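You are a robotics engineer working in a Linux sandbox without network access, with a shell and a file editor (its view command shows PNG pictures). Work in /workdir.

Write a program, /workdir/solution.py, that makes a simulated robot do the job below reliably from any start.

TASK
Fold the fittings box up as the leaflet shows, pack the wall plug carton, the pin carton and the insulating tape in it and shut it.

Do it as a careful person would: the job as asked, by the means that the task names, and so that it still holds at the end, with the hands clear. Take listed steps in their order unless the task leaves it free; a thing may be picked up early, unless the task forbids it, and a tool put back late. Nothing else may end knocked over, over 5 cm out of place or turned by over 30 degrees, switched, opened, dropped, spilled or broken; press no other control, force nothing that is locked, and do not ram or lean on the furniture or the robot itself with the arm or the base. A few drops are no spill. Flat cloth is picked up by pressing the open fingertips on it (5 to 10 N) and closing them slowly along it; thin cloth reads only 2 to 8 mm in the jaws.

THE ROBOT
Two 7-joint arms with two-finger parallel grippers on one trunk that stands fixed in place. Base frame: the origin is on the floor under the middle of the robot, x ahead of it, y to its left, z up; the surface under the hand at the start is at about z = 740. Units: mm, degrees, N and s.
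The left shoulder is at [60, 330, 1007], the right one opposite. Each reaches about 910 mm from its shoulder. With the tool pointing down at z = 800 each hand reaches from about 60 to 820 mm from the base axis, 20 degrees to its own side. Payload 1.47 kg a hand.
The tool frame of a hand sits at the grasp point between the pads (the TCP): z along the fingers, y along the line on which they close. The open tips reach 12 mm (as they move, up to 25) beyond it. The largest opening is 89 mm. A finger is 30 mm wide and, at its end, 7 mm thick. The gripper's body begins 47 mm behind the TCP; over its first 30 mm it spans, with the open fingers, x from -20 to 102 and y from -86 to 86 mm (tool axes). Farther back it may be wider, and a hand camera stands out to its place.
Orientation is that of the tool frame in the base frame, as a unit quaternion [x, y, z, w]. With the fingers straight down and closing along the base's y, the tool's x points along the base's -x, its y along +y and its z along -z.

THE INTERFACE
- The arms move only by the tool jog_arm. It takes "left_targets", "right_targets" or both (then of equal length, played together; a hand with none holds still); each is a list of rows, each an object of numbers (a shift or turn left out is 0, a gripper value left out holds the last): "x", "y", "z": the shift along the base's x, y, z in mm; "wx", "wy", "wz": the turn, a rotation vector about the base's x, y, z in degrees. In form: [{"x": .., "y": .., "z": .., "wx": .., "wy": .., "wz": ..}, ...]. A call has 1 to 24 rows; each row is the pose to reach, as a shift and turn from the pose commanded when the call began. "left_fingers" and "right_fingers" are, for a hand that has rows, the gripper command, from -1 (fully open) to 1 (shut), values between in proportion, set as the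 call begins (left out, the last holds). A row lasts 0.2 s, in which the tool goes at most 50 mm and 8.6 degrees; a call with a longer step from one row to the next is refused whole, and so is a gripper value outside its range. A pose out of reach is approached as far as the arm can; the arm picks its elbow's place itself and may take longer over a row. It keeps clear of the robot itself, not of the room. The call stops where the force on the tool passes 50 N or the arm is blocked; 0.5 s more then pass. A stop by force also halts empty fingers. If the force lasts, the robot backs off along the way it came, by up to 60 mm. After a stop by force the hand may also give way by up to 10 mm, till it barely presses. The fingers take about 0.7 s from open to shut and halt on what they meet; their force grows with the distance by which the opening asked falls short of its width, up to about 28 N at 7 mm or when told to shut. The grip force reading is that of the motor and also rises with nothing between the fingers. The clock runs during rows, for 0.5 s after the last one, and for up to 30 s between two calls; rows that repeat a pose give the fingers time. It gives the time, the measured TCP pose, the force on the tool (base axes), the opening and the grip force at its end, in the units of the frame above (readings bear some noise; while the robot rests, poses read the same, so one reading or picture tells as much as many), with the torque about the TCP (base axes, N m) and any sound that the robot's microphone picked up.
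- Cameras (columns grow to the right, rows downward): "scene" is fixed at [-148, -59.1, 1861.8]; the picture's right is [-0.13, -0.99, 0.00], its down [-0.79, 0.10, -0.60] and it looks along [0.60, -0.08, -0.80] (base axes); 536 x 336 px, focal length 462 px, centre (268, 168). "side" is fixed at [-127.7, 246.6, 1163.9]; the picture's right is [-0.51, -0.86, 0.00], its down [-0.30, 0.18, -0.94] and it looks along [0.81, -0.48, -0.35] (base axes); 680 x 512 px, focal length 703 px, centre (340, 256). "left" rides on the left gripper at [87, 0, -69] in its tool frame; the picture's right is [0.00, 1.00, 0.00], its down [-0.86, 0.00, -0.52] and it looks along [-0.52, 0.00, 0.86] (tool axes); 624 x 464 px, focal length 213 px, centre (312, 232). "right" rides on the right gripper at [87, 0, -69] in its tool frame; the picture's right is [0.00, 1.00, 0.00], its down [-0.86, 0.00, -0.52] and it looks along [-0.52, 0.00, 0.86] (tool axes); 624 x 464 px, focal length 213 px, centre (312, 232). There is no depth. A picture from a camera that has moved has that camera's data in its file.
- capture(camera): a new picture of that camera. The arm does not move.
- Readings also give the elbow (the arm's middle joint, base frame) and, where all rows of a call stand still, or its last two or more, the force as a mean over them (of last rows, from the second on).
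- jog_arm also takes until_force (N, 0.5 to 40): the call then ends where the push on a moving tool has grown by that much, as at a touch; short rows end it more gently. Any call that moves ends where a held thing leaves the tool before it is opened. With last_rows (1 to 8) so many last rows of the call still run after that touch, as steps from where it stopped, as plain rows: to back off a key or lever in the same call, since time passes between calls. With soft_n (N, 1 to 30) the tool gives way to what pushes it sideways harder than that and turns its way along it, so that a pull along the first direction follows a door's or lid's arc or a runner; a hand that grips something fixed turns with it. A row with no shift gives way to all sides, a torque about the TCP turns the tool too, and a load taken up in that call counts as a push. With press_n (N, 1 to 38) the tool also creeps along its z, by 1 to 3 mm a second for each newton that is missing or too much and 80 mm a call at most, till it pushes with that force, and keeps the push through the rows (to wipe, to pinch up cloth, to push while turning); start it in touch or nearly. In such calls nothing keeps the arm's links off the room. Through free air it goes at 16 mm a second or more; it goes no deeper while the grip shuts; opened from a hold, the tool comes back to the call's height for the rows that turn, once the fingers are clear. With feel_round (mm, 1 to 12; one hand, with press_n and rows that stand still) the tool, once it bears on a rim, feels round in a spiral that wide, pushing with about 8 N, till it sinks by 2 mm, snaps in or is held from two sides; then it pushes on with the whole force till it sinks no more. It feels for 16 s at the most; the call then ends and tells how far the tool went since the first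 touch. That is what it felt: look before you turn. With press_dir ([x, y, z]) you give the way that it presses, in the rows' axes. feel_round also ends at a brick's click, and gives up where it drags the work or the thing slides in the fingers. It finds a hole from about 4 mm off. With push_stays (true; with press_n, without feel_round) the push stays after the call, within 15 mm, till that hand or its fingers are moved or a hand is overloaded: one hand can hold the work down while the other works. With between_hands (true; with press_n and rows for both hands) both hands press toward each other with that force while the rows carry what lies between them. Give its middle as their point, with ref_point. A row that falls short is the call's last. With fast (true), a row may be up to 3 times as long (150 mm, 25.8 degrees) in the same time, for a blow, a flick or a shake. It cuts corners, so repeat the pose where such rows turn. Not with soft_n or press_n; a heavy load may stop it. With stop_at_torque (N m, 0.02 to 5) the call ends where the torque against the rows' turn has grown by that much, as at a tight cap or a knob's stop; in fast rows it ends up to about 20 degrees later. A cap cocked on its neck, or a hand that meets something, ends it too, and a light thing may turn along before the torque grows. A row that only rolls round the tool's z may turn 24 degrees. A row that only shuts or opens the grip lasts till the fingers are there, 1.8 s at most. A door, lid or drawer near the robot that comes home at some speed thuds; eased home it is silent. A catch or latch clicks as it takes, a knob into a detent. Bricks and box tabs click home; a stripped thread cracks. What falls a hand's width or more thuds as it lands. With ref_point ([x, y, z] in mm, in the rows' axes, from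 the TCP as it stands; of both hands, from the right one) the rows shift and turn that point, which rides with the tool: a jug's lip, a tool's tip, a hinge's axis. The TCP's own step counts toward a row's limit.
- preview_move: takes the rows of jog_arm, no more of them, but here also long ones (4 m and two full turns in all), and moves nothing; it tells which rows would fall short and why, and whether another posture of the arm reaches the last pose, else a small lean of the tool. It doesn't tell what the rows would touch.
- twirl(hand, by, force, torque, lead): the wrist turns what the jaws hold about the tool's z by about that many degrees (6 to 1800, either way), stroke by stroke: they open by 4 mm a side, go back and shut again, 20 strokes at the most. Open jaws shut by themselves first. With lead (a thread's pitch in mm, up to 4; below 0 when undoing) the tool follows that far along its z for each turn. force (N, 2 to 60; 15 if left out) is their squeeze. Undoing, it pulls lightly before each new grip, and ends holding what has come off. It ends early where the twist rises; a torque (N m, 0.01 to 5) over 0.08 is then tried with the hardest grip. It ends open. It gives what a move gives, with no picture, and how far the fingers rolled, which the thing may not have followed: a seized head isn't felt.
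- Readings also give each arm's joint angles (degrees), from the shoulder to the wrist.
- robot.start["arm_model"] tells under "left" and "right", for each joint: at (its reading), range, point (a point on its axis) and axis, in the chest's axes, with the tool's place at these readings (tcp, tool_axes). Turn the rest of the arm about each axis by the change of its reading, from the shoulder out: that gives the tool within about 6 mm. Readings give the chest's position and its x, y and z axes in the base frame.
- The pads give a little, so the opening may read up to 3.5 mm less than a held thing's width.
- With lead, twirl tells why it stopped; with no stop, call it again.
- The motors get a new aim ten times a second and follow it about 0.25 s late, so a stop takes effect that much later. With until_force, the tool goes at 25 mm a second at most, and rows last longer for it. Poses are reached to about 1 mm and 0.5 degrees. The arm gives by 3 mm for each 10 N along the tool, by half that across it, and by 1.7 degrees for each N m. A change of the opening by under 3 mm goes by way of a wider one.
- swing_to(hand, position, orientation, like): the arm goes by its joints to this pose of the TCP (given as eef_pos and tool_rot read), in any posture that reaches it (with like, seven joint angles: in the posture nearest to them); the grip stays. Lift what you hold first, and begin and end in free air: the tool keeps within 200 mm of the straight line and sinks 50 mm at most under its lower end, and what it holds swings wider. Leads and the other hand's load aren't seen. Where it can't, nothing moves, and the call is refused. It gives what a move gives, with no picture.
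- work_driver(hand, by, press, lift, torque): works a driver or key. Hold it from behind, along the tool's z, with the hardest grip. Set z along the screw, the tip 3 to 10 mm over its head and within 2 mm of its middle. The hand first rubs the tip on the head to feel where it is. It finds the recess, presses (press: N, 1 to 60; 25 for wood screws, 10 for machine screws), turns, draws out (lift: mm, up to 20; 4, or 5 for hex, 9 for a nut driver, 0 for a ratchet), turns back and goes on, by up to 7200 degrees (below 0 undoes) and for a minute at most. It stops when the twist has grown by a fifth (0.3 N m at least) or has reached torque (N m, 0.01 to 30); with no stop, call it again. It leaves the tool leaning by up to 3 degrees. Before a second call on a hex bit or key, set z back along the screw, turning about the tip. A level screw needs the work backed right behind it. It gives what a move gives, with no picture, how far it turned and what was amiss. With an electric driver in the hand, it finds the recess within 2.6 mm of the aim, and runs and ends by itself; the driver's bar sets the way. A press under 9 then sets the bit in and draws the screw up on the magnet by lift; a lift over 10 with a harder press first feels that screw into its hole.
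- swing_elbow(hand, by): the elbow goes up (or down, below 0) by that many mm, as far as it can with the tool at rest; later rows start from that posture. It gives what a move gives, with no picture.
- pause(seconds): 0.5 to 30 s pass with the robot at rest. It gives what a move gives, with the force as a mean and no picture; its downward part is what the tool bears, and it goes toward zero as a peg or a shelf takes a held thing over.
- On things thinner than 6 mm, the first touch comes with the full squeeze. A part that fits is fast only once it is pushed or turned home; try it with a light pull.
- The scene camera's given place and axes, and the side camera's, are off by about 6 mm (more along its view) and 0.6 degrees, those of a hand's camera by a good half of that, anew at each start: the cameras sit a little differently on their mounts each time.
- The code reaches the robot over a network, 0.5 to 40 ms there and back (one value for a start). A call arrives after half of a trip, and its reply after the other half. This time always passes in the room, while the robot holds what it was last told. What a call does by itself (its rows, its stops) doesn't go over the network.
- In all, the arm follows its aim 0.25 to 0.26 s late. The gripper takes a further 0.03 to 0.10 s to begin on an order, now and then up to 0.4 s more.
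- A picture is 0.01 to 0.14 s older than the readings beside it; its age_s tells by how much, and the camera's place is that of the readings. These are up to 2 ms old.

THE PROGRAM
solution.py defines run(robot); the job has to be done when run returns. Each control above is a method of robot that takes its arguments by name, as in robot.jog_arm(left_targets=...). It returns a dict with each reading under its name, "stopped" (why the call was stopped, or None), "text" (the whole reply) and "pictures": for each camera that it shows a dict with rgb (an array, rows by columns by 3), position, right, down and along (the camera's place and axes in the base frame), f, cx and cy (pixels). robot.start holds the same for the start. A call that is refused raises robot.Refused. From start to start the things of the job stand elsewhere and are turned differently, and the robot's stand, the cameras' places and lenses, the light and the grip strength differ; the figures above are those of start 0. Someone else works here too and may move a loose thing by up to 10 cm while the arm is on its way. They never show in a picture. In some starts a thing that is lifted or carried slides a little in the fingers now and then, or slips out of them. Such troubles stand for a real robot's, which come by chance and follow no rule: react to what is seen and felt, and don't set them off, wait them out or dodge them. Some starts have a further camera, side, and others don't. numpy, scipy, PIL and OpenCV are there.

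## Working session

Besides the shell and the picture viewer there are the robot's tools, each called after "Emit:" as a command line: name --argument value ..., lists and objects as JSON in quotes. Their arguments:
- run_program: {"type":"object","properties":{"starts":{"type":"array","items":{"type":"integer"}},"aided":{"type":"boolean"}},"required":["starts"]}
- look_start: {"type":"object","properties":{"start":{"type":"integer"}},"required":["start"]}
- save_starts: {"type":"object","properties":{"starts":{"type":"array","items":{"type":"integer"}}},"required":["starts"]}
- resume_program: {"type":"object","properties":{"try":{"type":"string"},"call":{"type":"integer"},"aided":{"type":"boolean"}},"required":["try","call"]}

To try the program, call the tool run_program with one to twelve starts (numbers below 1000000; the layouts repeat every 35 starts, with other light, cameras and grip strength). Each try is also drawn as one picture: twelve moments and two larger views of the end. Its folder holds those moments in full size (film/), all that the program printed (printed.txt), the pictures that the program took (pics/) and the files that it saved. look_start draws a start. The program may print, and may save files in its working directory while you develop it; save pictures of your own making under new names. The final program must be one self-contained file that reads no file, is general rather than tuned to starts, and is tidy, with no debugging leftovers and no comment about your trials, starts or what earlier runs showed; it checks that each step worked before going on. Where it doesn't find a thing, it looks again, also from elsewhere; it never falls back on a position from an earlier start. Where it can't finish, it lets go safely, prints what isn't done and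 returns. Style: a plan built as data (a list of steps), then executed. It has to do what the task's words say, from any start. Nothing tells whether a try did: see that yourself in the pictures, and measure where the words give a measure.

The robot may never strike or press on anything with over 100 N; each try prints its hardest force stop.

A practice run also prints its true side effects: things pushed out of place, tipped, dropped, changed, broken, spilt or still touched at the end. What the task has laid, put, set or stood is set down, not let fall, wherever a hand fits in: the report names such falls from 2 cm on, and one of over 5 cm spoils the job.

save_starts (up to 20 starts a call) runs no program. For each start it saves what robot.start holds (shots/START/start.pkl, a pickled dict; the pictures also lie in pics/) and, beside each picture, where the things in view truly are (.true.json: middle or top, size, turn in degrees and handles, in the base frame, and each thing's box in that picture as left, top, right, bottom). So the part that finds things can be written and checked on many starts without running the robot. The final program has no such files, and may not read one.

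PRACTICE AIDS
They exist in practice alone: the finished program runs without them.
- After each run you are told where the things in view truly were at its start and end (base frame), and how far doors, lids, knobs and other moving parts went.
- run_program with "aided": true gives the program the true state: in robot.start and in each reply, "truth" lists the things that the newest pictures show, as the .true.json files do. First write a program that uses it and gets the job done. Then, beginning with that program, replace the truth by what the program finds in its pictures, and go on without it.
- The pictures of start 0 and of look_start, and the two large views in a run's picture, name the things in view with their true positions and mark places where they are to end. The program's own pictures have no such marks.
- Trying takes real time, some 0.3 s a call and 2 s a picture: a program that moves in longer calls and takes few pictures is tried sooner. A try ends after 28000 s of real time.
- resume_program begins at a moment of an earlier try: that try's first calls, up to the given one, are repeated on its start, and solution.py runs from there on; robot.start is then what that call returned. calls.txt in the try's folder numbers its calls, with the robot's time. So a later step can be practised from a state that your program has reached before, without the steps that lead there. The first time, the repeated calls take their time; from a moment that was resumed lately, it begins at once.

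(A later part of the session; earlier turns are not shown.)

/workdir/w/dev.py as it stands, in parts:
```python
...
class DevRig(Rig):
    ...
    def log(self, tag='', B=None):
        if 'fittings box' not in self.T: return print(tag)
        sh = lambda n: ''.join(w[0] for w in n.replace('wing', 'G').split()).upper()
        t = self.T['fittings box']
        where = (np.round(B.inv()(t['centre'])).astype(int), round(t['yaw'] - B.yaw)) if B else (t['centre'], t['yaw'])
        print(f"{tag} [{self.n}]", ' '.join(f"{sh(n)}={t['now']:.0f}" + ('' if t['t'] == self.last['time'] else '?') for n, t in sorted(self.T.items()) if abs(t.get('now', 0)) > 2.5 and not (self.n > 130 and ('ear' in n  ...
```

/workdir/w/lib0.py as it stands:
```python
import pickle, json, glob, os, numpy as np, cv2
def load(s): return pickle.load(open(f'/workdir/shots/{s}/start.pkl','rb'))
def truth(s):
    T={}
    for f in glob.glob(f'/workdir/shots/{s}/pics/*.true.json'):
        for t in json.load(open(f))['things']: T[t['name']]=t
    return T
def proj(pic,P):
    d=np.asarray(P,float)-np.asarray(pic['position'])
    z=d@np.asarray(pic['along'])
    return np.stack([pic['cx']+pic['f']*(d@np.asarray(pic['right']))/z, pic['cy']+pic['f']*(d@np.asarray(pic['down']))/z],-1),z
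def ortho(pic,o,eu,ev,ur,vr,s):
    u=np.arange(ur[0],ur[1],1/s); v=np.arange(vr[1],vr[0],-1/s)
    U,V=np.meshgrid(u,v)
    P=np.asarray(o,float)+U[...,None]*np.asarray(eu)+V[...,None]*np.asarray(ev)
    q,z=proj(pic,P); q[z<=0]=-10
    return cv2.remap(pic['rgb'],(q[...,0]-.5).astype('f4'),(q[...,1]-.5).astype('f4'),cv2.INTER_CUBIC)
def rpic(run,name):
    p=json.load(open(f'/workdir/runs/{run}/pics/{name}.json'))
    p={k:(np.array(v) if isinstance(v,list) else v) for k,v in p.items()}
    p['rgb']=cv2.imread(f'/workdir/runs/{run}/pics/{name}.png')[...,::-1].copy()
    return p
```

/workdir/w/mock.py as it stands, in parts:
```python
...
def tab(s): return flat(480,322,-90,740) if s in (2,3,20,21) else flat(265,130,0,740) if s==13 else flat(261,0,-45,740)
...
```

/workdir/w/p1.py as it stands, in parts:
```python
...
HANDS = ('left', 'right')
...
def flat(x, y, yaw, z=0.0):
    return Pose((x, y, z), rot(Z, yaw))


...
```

View /workdir/w/a.png

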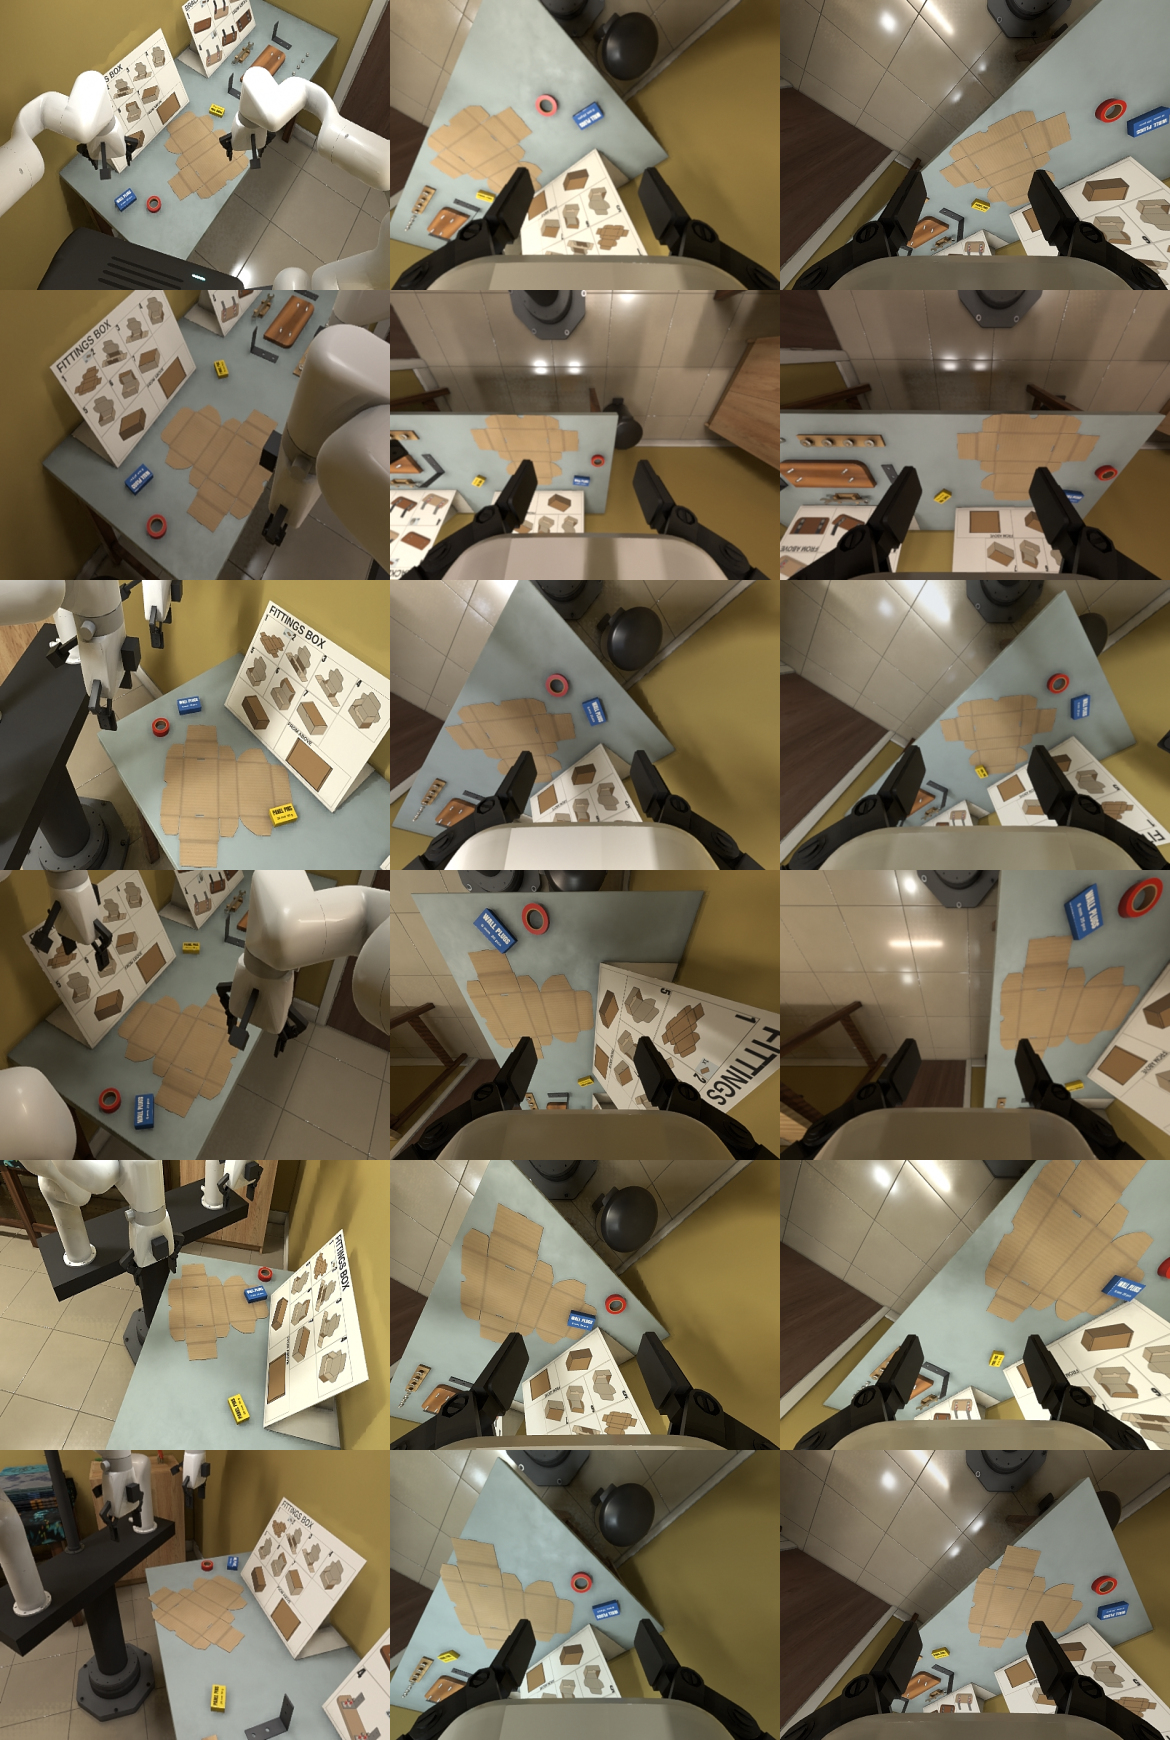

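```bash
cd /workdir/w; cat > v1.py <<'E'
exec(open('/workdir/w/mock.py').read())
from lib0 import proj
import matplotlib
rows={}
def chroma(rgb):
    l=np.log(cv2.GaussianBlur(rgb,(0,0),1).astype('f4')+4); return np.dstack([l[...,0]-l[...,1],l[...,2]-l[...,1],l[...,1]])
for n in range(35):
    st=load(n); T=truth(n); Tb=tab(n); b=T['fittings box']; B=flat(*b['centre'][:2],b['yaw'],742)
    for c in ('left','right','scene','side'):
        if c not in st['pictures']: continue
        pic=st['pictures'][c]; C=chroma(pic['rgb'])
        def samp(P):
            q,z=proj(pic,P); ok=(z>0)&(q[:,0]>2)&(q[:,0]<C.shape[1]-2)&(q[:,1]>2)&(q[:,1]<(255 if c in HANDS else C.shape[0]-2)); q=q[ok].astype(int); return C[q[:,1],q[:,0]]
        g=lambda a,b,c_,d,z=0: np.array([(x,y,z) for x in np.linspace(a,b,15) for y in np.linspace(c_,d,15)])
        tb=samp(Tb(np.vstack([g(30,650,30,350)]))); tb=tb[tb[:,1]-tb[:,0]>np.median(tb[:,1]-tb[:,0])-.02] if len(tb)>20 else tb
        if len(tb)<20: continue
        t0=np.median(tb,0); rows.setdefault((c in HANDS,'table'),[]).append(t0)
        S={'card':samp(B(g(-60,60,-60,150))),'floor':samp(Tb(g(100,600,-200,-60)))}
        for k,nm in (('plug','wall plug carton'),('pin','pin carton'),('tape','insulating tape')):
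            t=T[nm]; I=flat(*t['centre'][:2],t['yaw'],t['centre'][2]+9)
            S[k]=samp(I(np.array([(21*math.cos(a),21*math.sin(a),0) for a in range(20)]) if k=='tape' else g(-25,25,-14,14)))
        for k,v in S.items():
            if len(v)>10: rows.setdefault((c in HANDS,k),[]).append(np.median(v,0)-t0)
np.set_printoptions(precision=2)
for k,v in sorted(rows.items()): print(k,len(v),*[np.percentile(np.array(v)[:,i],[0,5,50,95,100]) for i in range(3)])
E
sed -i '/import matplotlib/d' v1.py; python3 v1.py
```

```text
(False, 'card') 70 [0.21 0.21 0.22 0.25 0.26] [-0.3  -0.29 -0.26 -0.23 -0.22] [-0.34 -0.29 -0.12 -0.01  0.04]
(False, 'floor') 70 [0.08 0.12 0.17 0.26 0.38] [-0.64 -0.41 -0.17 -0.1  -0.06] [-1.86 -1.78 -0.9  -0.31 -0.17]
(False, 'pin') 70 [0.06 0.1  0.19 0.22 0.23] [-1.25 -1.2  -0.96 -0.61 -0.14] [-0.58 -0.21  0.06  0.18  0.2 ]
(False, 'plug') 70 [-0.44 -0.33 -0.15 -0.03  0.  ] [0.07 0.14 0.31 0.44 0.5 ] [-0.61 -0.52 -0.3  -0.1  -0.06]
(False, 'table') 70 [-0.15 -0.1  -0.04  0.02  0.08] [-0.19 -0.12 -0.06  0.01  0.03] [4.72 4.84 5.04 5.23 5.32]
(False, 'tape') 70 [0.02 0.18 0.62 1.15 1.2 ] [-0.55 -0.35 -0.2  -0.01 -0.  ] [-1.48 -1.31 -0.8  -0.37 -0.03]
(True, 'card') 70 [0.02 0.19 0.21 0.24 0.24] [-0.29 -0.28 -0.25 -0.22 -0.04] [-0.3  -0.26 -0.09  0.05  0.12]
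(True, 'floor') 65 [-0.07  0.11  0.13  0.16  0.17] [-0.17 -0.16 -0.12 -0.08  0.09] [-0.68 -0.51 -0.27  0.01  0.08]
(True, 'plug') 60 [-0.33 -0.27 -0.16 -0.08  0.  ] [0.08 0.21 0.3  0.4  0.49] [-0.4  -0.32 -0.15  0.06  0.25]
(True, 'table') 70 [-0.13 -0.08 -0.02  0.03  0.14] [-0.31 -0.13 -0.06 -0.    0.02] [4.77 4.87 5.05 5.33 5.53]
(True, 'tape') 59 [0.04 0.36 0.71 1.2  1.29] [-0.32 -0.29 -0.16  0.    0.04] [-1.1  -1.05 -0.64 -0.29 -0.12]
```

```bash
cd /workdir/w
cat > v2.py <<'E'
exec(open('/workdir/w/mock.py').read())
import glob
print({(k,tuple(t['size'])) for n in range(35) for k,t in truth(n).items() if 'size' in t and ('carton' in k or 'tape' in k or k=='fittings box')})
def tint(rgb):
    l=np.log(cv2.GaussianBlur(rgb,(0,0),1).astype('f4')+4); return np.dstack([l[...,0]-l[...,1],l[...,2]-l[...,1],l[...,1]])
ims=[]
for f in ['034_start27/pics/041_left','034_start27/pics/081_right','034_start27/pics/157_left','036_start27/pics/'+sorted(x.split('/')[-1][:-4] for x in glob.glob('../runs/036*/pics/*left.png'))[-3],'041_start27/pics/296_right','041_start27/pics/318_right']:
    rgb=cv2.imread(f'../runs/{f}.png')[...,::-1]; C=tint(rgb); w=C[...,0]-C[...,1]; ok=(C[...,2]>4.5)&(w<.15)&(w>-.2); t0=np.median(C[ok],0); print(f,t0.round(3).tolist())
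    a,b=C[...,0]-t0[0],C[...,1]-t0[1]
    card=np.clip((a-b-.3)/.1,0,1)*(abs(a+.85*b)<.03+.12*(a-b))
    v=np.dstack([card*255,np.clip((a-b)*250+60,0,255),np.clip((a-b)*250+60,0,255)]).astype('u1')
    ims.append(cv2.resize(np.hstack([rgb,v]),(780,290),interpolation=cv2.INTER_AREA))
cv2.imwrite('a.png',np.vstack([np.hstack(ims[i:i+2]) for i in (0,2,4)])[...,::-1])
E
python3 v2.py
```

```text
{('wall plug carton', (70.0, 44.0, 18.0)), ('pin carton', (60.0, 36.0, 17.0)), ('fittings box', (161.0, 97.0, 2.0)), ('insulating tape', (52.0, 52.0, 17.0))}
034_start27/pics/041_left [-0.026000000536441803, -0.039000000804662704, 4.934000015258789]
034_start27/pics/081_right [0.006000000052154064, -0.0729999989271164, 5.1529998779296875]
034_start27/pics/157_left [-0.017999999225139618, -0.06199999898672104, 5.017000198364258]
036_start27/pics/215_left [-0.027000000700354576, -0.050999999046325684, 5.02400016784668]
041_start27/pics/296_right [-0.014999999664723873, -0.06300000101327896, 5.263000011444092]
041_start27/pics/318_right [-0.014999999664723873, -0.06400000303983688, 5.21999979019165]
```

View /workdir/w/a.png

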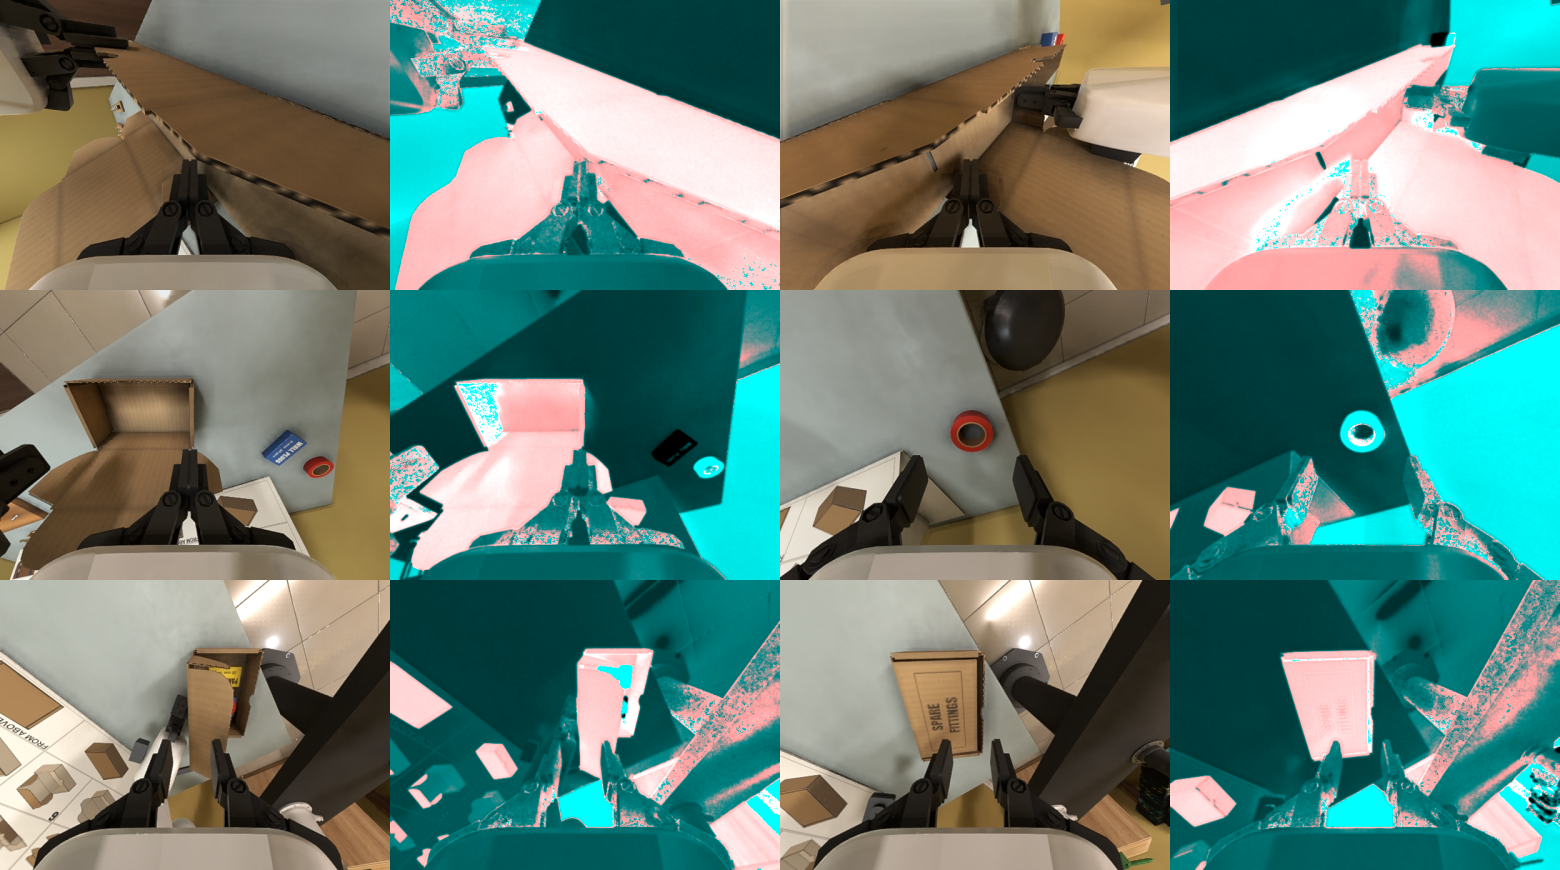

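```bash
cd /workdir; ls; ls w
```

```text
__pycache__
pics
runs
shots
solution.py
start0
w
a.png
b.png
base.py
core.py
dev.py
devrun.py
e1.py
e2.py
e3.py
e4.py
e5.py
e6.py
e7.py
e8.py
e9.py
kin.py
lib0.py
m1.py
m2.py
m3.py
mk.sh
mock.py
model.py
mont.py
o1.py
o2.py
o3.py
o4.py
o5.py
off.py
p1.py
p2.py
steps.py
steps_034.py
steps_041.py
v0.py
v1.py
v2.py
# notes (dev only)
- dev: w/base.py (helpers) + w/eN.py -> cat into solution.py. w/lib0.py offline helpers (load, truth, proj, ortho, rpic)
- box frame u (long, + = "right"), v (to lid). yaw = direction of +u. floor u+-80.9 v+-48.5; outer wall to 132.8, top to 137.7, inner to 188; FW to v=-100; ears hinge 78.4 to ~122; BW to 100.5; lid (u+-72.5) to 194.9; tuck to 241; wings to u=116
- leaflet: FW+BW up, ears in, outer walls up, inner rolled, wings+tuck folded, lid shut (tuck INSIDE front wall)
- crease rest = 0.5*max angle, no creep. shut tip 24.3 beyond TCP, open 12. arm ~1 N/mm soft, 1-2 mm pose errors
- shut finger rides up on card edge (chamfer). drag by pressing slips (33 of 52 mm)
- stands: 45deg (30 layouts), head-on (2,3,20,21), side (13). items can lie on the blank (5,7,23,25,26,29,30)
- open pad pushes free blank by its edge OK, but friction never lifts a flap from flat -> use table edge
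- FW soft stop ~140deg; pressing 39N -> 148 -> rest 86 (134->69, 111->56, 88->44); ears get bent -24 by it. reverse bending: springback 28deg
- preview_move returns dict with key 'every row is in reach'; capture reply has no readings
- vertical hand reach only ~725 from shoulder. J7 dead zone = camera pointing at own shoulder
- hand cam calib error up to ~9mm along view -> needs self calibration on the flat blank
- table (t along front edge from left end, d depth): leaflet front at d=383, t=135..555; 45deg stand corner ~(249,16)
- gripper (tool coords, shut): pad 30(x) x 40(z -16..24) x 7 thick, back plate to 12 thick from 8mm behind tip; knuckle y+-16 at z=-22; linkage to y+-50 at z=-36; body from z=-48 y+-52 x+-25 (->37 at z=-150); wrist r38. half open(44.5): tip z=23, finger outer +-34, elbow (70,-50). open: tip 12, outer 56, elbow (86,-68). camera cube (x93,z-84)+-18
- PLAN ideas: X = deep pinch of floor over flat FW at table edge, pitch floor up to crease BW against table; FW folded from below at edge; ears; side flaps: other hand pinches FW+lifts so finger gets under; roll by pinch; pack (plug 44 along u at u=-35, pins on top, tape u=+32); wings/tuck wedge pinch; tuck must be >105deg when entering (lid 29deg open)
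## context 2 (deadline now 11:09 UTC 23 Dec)
PLAN v2: drag; R deep pinch; BW overfold over the TABLE EDGE (floor vertical, hinge 33 below top); R re-pinch FW only, pitch 90 = holder;
 L: left ears, left flap roll + squeeze (keeps pinch = holder); R: right ears, right roll; pack; wings/tuck/lid
```

```bash
cd /workdir/w; cat p1.py; cat p2.py
```

```text
import itertools
import math

import cv2
import numpy as np
from scipy.spatial.transform import Rotation

X, Y, Z = np.eye(3)
HANDS = ('left', 'right')
OTHER = {'left': 'right', 'right': 'left'}
SIDE = {'left': -1, 'right': 1}
TIP = 24.3          # the shut fingertips' reach beyond the TCP
WIDE = 88.8         # the largest opening


class Failed(Exception):
    """A step did not work."""


# ---------------------------------------------------------------- poses

def vec(*values):
    return np.array(values, float)


def unit(v):
    return np.asarray(v, float) / np.linalg.norm(v)


def cos_sin(degrees):
    return math.cos(math.radians(degrees)), math.sin(math.radians(degrees))


def rot(axis, degrees):
    return Rotation.from_rotvec(unit(axis) * math.radians(degrees)).as_matrix()


def aim(fingers, camera):
    """The tool's axes from the way the fingers point and the side its camera is on."""
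    z = unit(fingers)
    x = unit(camera - z * (camera @ z))
    return np.column_stack([x, np.cross(z, x), z])


def lean(toward, tilt, camera):
    """Fingers down, the camera at one bearing, the wrist then tilted toward another."""
    c, s = cos_sin(toward)
    return rot((-s, c, 0), tilt) @ aim(-Z, vec(*cos_sin(camera), 0))


class Pose:
    """A place and a turn. `a * b` chains poses, `a(points)` maps points, `a + d` shifts."""

    def __init__(self, p=(0, 0, 0), R=None):
        self.p = np.array(p, float)
        self.R = np.eye(3) if R is None else R

    def __mul__(self, other):
        return Pose(self.p + self.R @ other.p, self.R @ other.R)

    def __call__(self, *point):
        return self.p + np.asarray(point[0] if len(point) == 1 else point, float) @ self.R.T

    def __add__(self, shift):
        return Pose(self.p + shift, self.R)

    def inv(self):
        return Pose(-self.R.T @ self.p, self.R.T)

    @property
    def yaw(self):
        return math.degrees(math.atan2(self.R[1, 0], self.R[0, 0]))


def flat(x, y, yaw, z=0.0):
    return Pose((x, y, z), rot(Z, yaw))


def about(point, axis, degrees):
    R = rot(axis, degrees)
    return Pose(point - R @ np.asarray(point, float), R)


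def reach_of(width):
    return np.interp(width, (0, WIDE / 2, WIDE), (TIP, TIP - 1.3, 12))


def tip(point, R, width=0.0, finger=0):
    """The TCP pose that puts the fingertips' middle (or that of the +y or -y finger) at a point."""
    return Pose(point - reach_of(width) * R[:, 2] - finger * width / 2 * R[:, 1], R)


def sided(pose, side):
    """A pose meant for the box's left side, mirrored if it is wanted on the right."""
    if side == 'left':
        return pose
    M = np.diag([-1.0, 1, 1])
    return Pose(M @ pose.p, M @ pose.R @ np.diag([1.0, -1, 1]))


def turn_between(a, b):
    return Rotation.from_matrix(b.R @ a.R.T).as_rotvec()


def gap(a, b):
    return np.linalg.norm(a.p - b.p), math.degrees(np.linalg.norm(turn_between(a, b)))


def mix(a, b, t):
    return Pose(a.p + (b.p - a.p) * t, Rotation.from_rotvec(turn_between(a, b) * t).as_matrix() @ a.R)


def steps_between(a, b, step, turn):
    far, angle = gap(a, b)
    return max(1, math.ceil(max(far / step, angle / turn) - 1e-6))


def box_distance(points, low, high):
    return np.linalg.norm(np.maximum(np.maximum(low - points, points - high), 0), axis=-1)


# ---------------------------------------------------------------- arms

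class Arm:
    """One arm's kinematics, for many postures (rows of joint angles) at a time."""

    HAND = np.array([(0, 0, -247, 55), (0, 0, -190, 45), (0, 0, -140, 48), (0, -24, -105, 32), (0, 24, -105, 32),
                     (0, -24, -75, 30), (0, 24, -75, 30), (93, 0, -84, 28), (0, 0, 0, 20)], float)
    RADII = np.r_[[55] * 4, [48] * 4, 70, HAND[:, 3]]
    LINKS = 11          # so many of the balls belong to the arm and wrist, the rest to the hand

    def __init__(self, model, chest):
        self.zero, self.limits = np.radians(model['at']), np.radians(model['range'])
        self.points, self.axes = chest(model['point']), np.array([chest.R @ unit(a) for a in model['axis']])
        self.tool = chest * Pose(model['tcp'], np.array(model['tool_axes']).T)
        self.shoulder = self.points[1]
        self.cross = [np.cross(np.eye(3), a) for a in self.axes]

    def chain(self, q):
        R, t = np.tile(np.eye(3), (len(q), 1, 1)), np.zeros((len(q), 3))
        points, axes = [], []
        for i, K in enumerate(self.cross):
            points.append(R @ self.points[i] + t)
            axes.append(R @ self.axes[i])
            d = (q[:, i] - self.zero[i])[:, None, None]
            R = R @ (np.eye(3) + np.sin(d) * K + (1 - np.cos(d)) * (K @ K))
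            t = points[-1] - R @ self.points[i]
        return R @ self.tool.p + t, R @ self.tool.R, np.stack(points, 1), np.stack(axes, 1)

    def follow(self, q, goal, rounds=4, stride=0.25):
        """The least joint motion toward a pose, as the robot makes it, and the miss in mm."""
        for k in range(rounds + 1):
            p, R, points, axes = self.chain(q)
            miss = np.c_[(goal.p - p) / 200, Rotation.from_matrix(goal.R @ R.transpose(0, 2, 1)).as_rotvec()]
            if k == rounds:
                return q, 200 * np.linalg.norm(miss, axis=1)
            Jt = np.concatenate([np.cross(axes, p[:, None] - points) / 200, axes], 2)
            dq = (Jt @ np.linalg.solve(Jt.transpose(0, 2, 1) @ Jt + 0.001 * np.eye(6), miss[..., None]))[..., 0]
            q = q + dq * np.minimum(1, stride / (np.abs(dq).max(1, keepdims=True) + 1e-9))

    def postures(self, pose):
        """A spread of postures that reach a pose."""
        d = pose(0, 0, -247) - self.shoulder
        bearing = math.degrees(math.atan2(d[1], d[0])) * self.axes[0, 2]
        seeds = [(bearing - 0.8 * swing, lift, swing, 115, fore, bend, roll) for swing in range(-100, 101, 25)
                 for lift in (-25, 35) for fore, bend in ((0, 70), (90, 50), (-90, 50), (0, -50)) for roll in (-90, 90)]
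        q, miss = self.follow(np.radians(seeds), pose, 30, 0.4)
        q = (q + math.pi) % math.tau - math.pi
        q = q[(miss < 1) & (self.leeway(q) > 4)]
        return q[np.unique(np.round(q / 0.25), axis=0, return_index=True)[1]]

    def leeway(self, q):
        return np.degrees(np.minimum(q - self.limits[:, 0], self.limits[:, 1] - q)).min(1)

    def balls(self, q):
        """The middles of the balls that stand for the arm and the hand."""
        p, R, points, axes = self.chain(q)
        shoulder, elbow, wrist = points[:, 1], points[:, 3], points[:, 5]
        along = axes[:, 4] * np.sign(np.sum(axes[:, 4] * (wrist - elbow), 1, keepdims=True))
        links = [shoulder + (elbow - shoulder) * t for t in (0, 0.33, 0.66, 1)] + [wrist - along * d for d in (270, 200, 135, 70, 0)]
        return np.concatenate([np.stack(links, 1), p[:, None] + self.HAND[:, :3] @ R.transpose(0, 2, 1)], 1)


class Rig:
    """The robot's two arms: moves by absolute poses, and postures chosen for the work ahead."""

    def __init__(self, robot):
        self.robot, self.last = robot, robot.start
        chest = Pose(robot.start['chest position'], np.array(robot.start['chest axes']).T)
        self.arm = {h: Arm(robot.start['arm_model'][h], chest) for h in HANDS}
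        self.aimed = {h: self.at(h) for h in HANDS}
        self.solids = {}        # name: (pose, low corner, high corner) of what the arms must clear

    def call(self, control, **arguments):
        reply = getattr(self.robot, control)(**arguments)
        if 'time' in reply:
            self.last = reply
        return reply

    def at(self, hand):
        return Pose(self.last[hand + '_eef_pos'], Rotation.from_quat(self.last[hand + '_tool_rot']).as_matrix())

    def joints(self, hand):
        return np.radians([self.last[hand + '_joint angles']])

    def force(self, hand):
        return np.array(self.last.get(hand + '_mean force', self.last[hand + '_ft_force']))

    def width(self, hand):
        return self.last[hand + '_gripper_width']

    def picture(self, camera):
        return self.call('capture', camera=camera)['pictures'][camera]

    def wait(self, seconds):
        self.call('pause', seconds=seconds)

    def move(self, ways, widths=None, step=40.0, turn=8.0, **options):
        """Takes the hands through their poses together. Returns why it was stopped, if it was."""
        ways = {h: [way] if isinstance(way, Pose) else list(way) for h, way in ways.items()}
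        goals = [{h: way[min(i, len(way) - 1)] for h, way in ways.items()} for i in range(max(map(len, ways.values())))]
        options.update({h + '_fingers': float(np.clip(1 - 2 * w / WIDE, -1, 1)) for h, w in (widths or {}).items()})
        for _ in range(40):
            rows, before = [], self.aimed
            for goal in goals:
                n = max(steps_between(before[h], goal[h], step, turn) for h in ways)
                rows += [{h: mix(before[h], goal[h], k / n) for h in ways} for k in range(1, n + 1)]
                before = goal
            rows, goals = rows[:24], rows[24:]
            for h in ways:
                shifts = (np.r_[row[h].p - self.aimed[h].p, np.degrees(turn_between(self.aimed[h], row[h]))] for row in rows)
                options[h + '_targets'] = [dict(zip(('x', 'y', 'z', 'wx', 'wy', 'wz'), map(float, s))) for s in shifts]
            stopped = self.call('jog_arm', **options)['stopped']
            if stopped:
                self.wait(0.5)
                self.aimed.update({h: self.at(h) for h in ways})
                if 'left the tool' not in stopped:
                    return stopped
                off = [sum(far + 3 * angle for far, angle in (gap(self.aimed[h], row[h]) for h in ways)) for row in rows]
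                goals = rows[min(int(np.argmin(off)) + 1, len(rows) - 1):] + goals
                continue
            self.aimed.update(rows[-1])
            for h in ways:
                far, angle = gap(self.at(h), self.aimed[h])
                if max(far, angle) > 5 + np.linalg.norm(self.force(h)):
                    self.aimed[h] = self.at(h)
                    return f'the {h} arm fell short by {far:.0f} mm and {angle:.0f} degrees'
            if not goals:
                return None
        return 'stopped again and again'

    def both(self, ways, widths=None, **options):
        stopped = self.move(ways, widths, **options)
        if stopped:
            raise Failed(stopped)

    def go(self, hand, way, width=None, **options):
        self.both({hand: way}, None if width is None else {hand: width}, **options)

    def grip(self, hand, width):
        self.go(hand, self.aimed[hand], width)

    def crowding(self, hand, q, whole=False):
        """A penalty for each posture whose links (or hand too) come near the room or the other arm."""
        arm, other = self.arm[hand], self.arm[OTHER[hand]]
        n = None if whole else arm.LINKS
        balls, radii = arm.balls(q)[:, :n], arm.RADII[:n]
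        theirs = other.balls(self.joints(OTHER[hand]))[0]
        room = (np.linalg.norm(balls[:, :, None] - theirs, axis=3) - other.RADII).min(2)
        for pose, low, high in self.solids.values():
            room = np.minimum(room, box_distance(pose.inv()(balls), low, high))
        room[:, 7:] = np.minimum(room[:, 7:], box_distance(balls[:, 7:] - arm.shoulder, vec(-50, -50, -300), vec(50, 50, 50)))
        return np.maximum(0, 50 - (room - radii).min(1)) ** 2 / 25

    def rate(self, hand, q, way):
        """How badly each posture would fare along a way."""
        arm = self.arm[hand]
        worst = np.zeros((4, len(q)))
        for a, b in zip(way, way[1:] + way[-1:]):
            n = steps_between(a, b, 48, 8)
            far, angle = gap(a, b)
            for k in range(1, n + 1):
                before, (q, miss) = q, arm.follow(q, mix(a, b, k / n), 3)
                speed = np.degrees(np.abs(q - before)).max(1) * 8 / max(angle / n, far / n / 6, 2)
                worst = np.maximum(worst, [30 * np.maximum(0, miss - 1.5), np.maximum(0, 22 - arm.leeway(q)) ** 2 / 8,
                                           np.maximum(0, speed - 14) ** 2 / 15, self.crowding(hand, q)])
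        return worst.sum(0)

    def best_posture(self, hand, way):
        """The posture in which to begin a way, and its penalty, the swing into it included."""
        arm, now = self.arm[hand], self.joints(hand)
        q = np.vstack([arm.postures(way[0]), arm.follow(now, way[0], 20)[0]])
        floor = min(self.at(hand).p[2], way[0].p[2]) - 25
        swing = np.zeros(len(q))
        for t in np.linspace(0.1, 0.9, 9):
            between = now + (q - now) * t
            p = arm.chain(between)[0]
            astray = np.linalg.norm(p - mix(self.at(hand), way[0], t).p, axis=1)
            swing = np.maximum(swing, self.crowding(hand, between, True) + np.maximum(0, floor - p[:, 2]) + np.maximum(0, astray - 130))
        cost = self.rate(hand, q, way) + swing + 2.0 * np.abs(q - now).max(1) + 1.5 * np.abs(q[:, 2])
        return q[np.argsort(cost)], np.sort(cost)

    def enter(self, hand, way):
        """Swings the arm through free air to the first pose of a way, in a posture that suits all of it."""
        postures, costs = self.best_posture(hand, way)
        for q, cost in zip(postures[:6], costs):
            if cost > costs[0] + 40 or cost > 250:
                break
            try:
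                stopped = self.call('swing_to', hand=hand, position=way[0].p.tolist(), like=np.degrees(q).tolist(),
                                    orientation=Rotation.from_matrix(way[0].R).as_quat().tolist())['stopped']
            except self.robot.Refused:
                continue
            self.aimed[hand] = self.at(hand) if stopped else way[0]
            if stopped:
                raise Failed(stopped)
            return
        raise Failed(f'the {hand} arm finds no way to its work')
```

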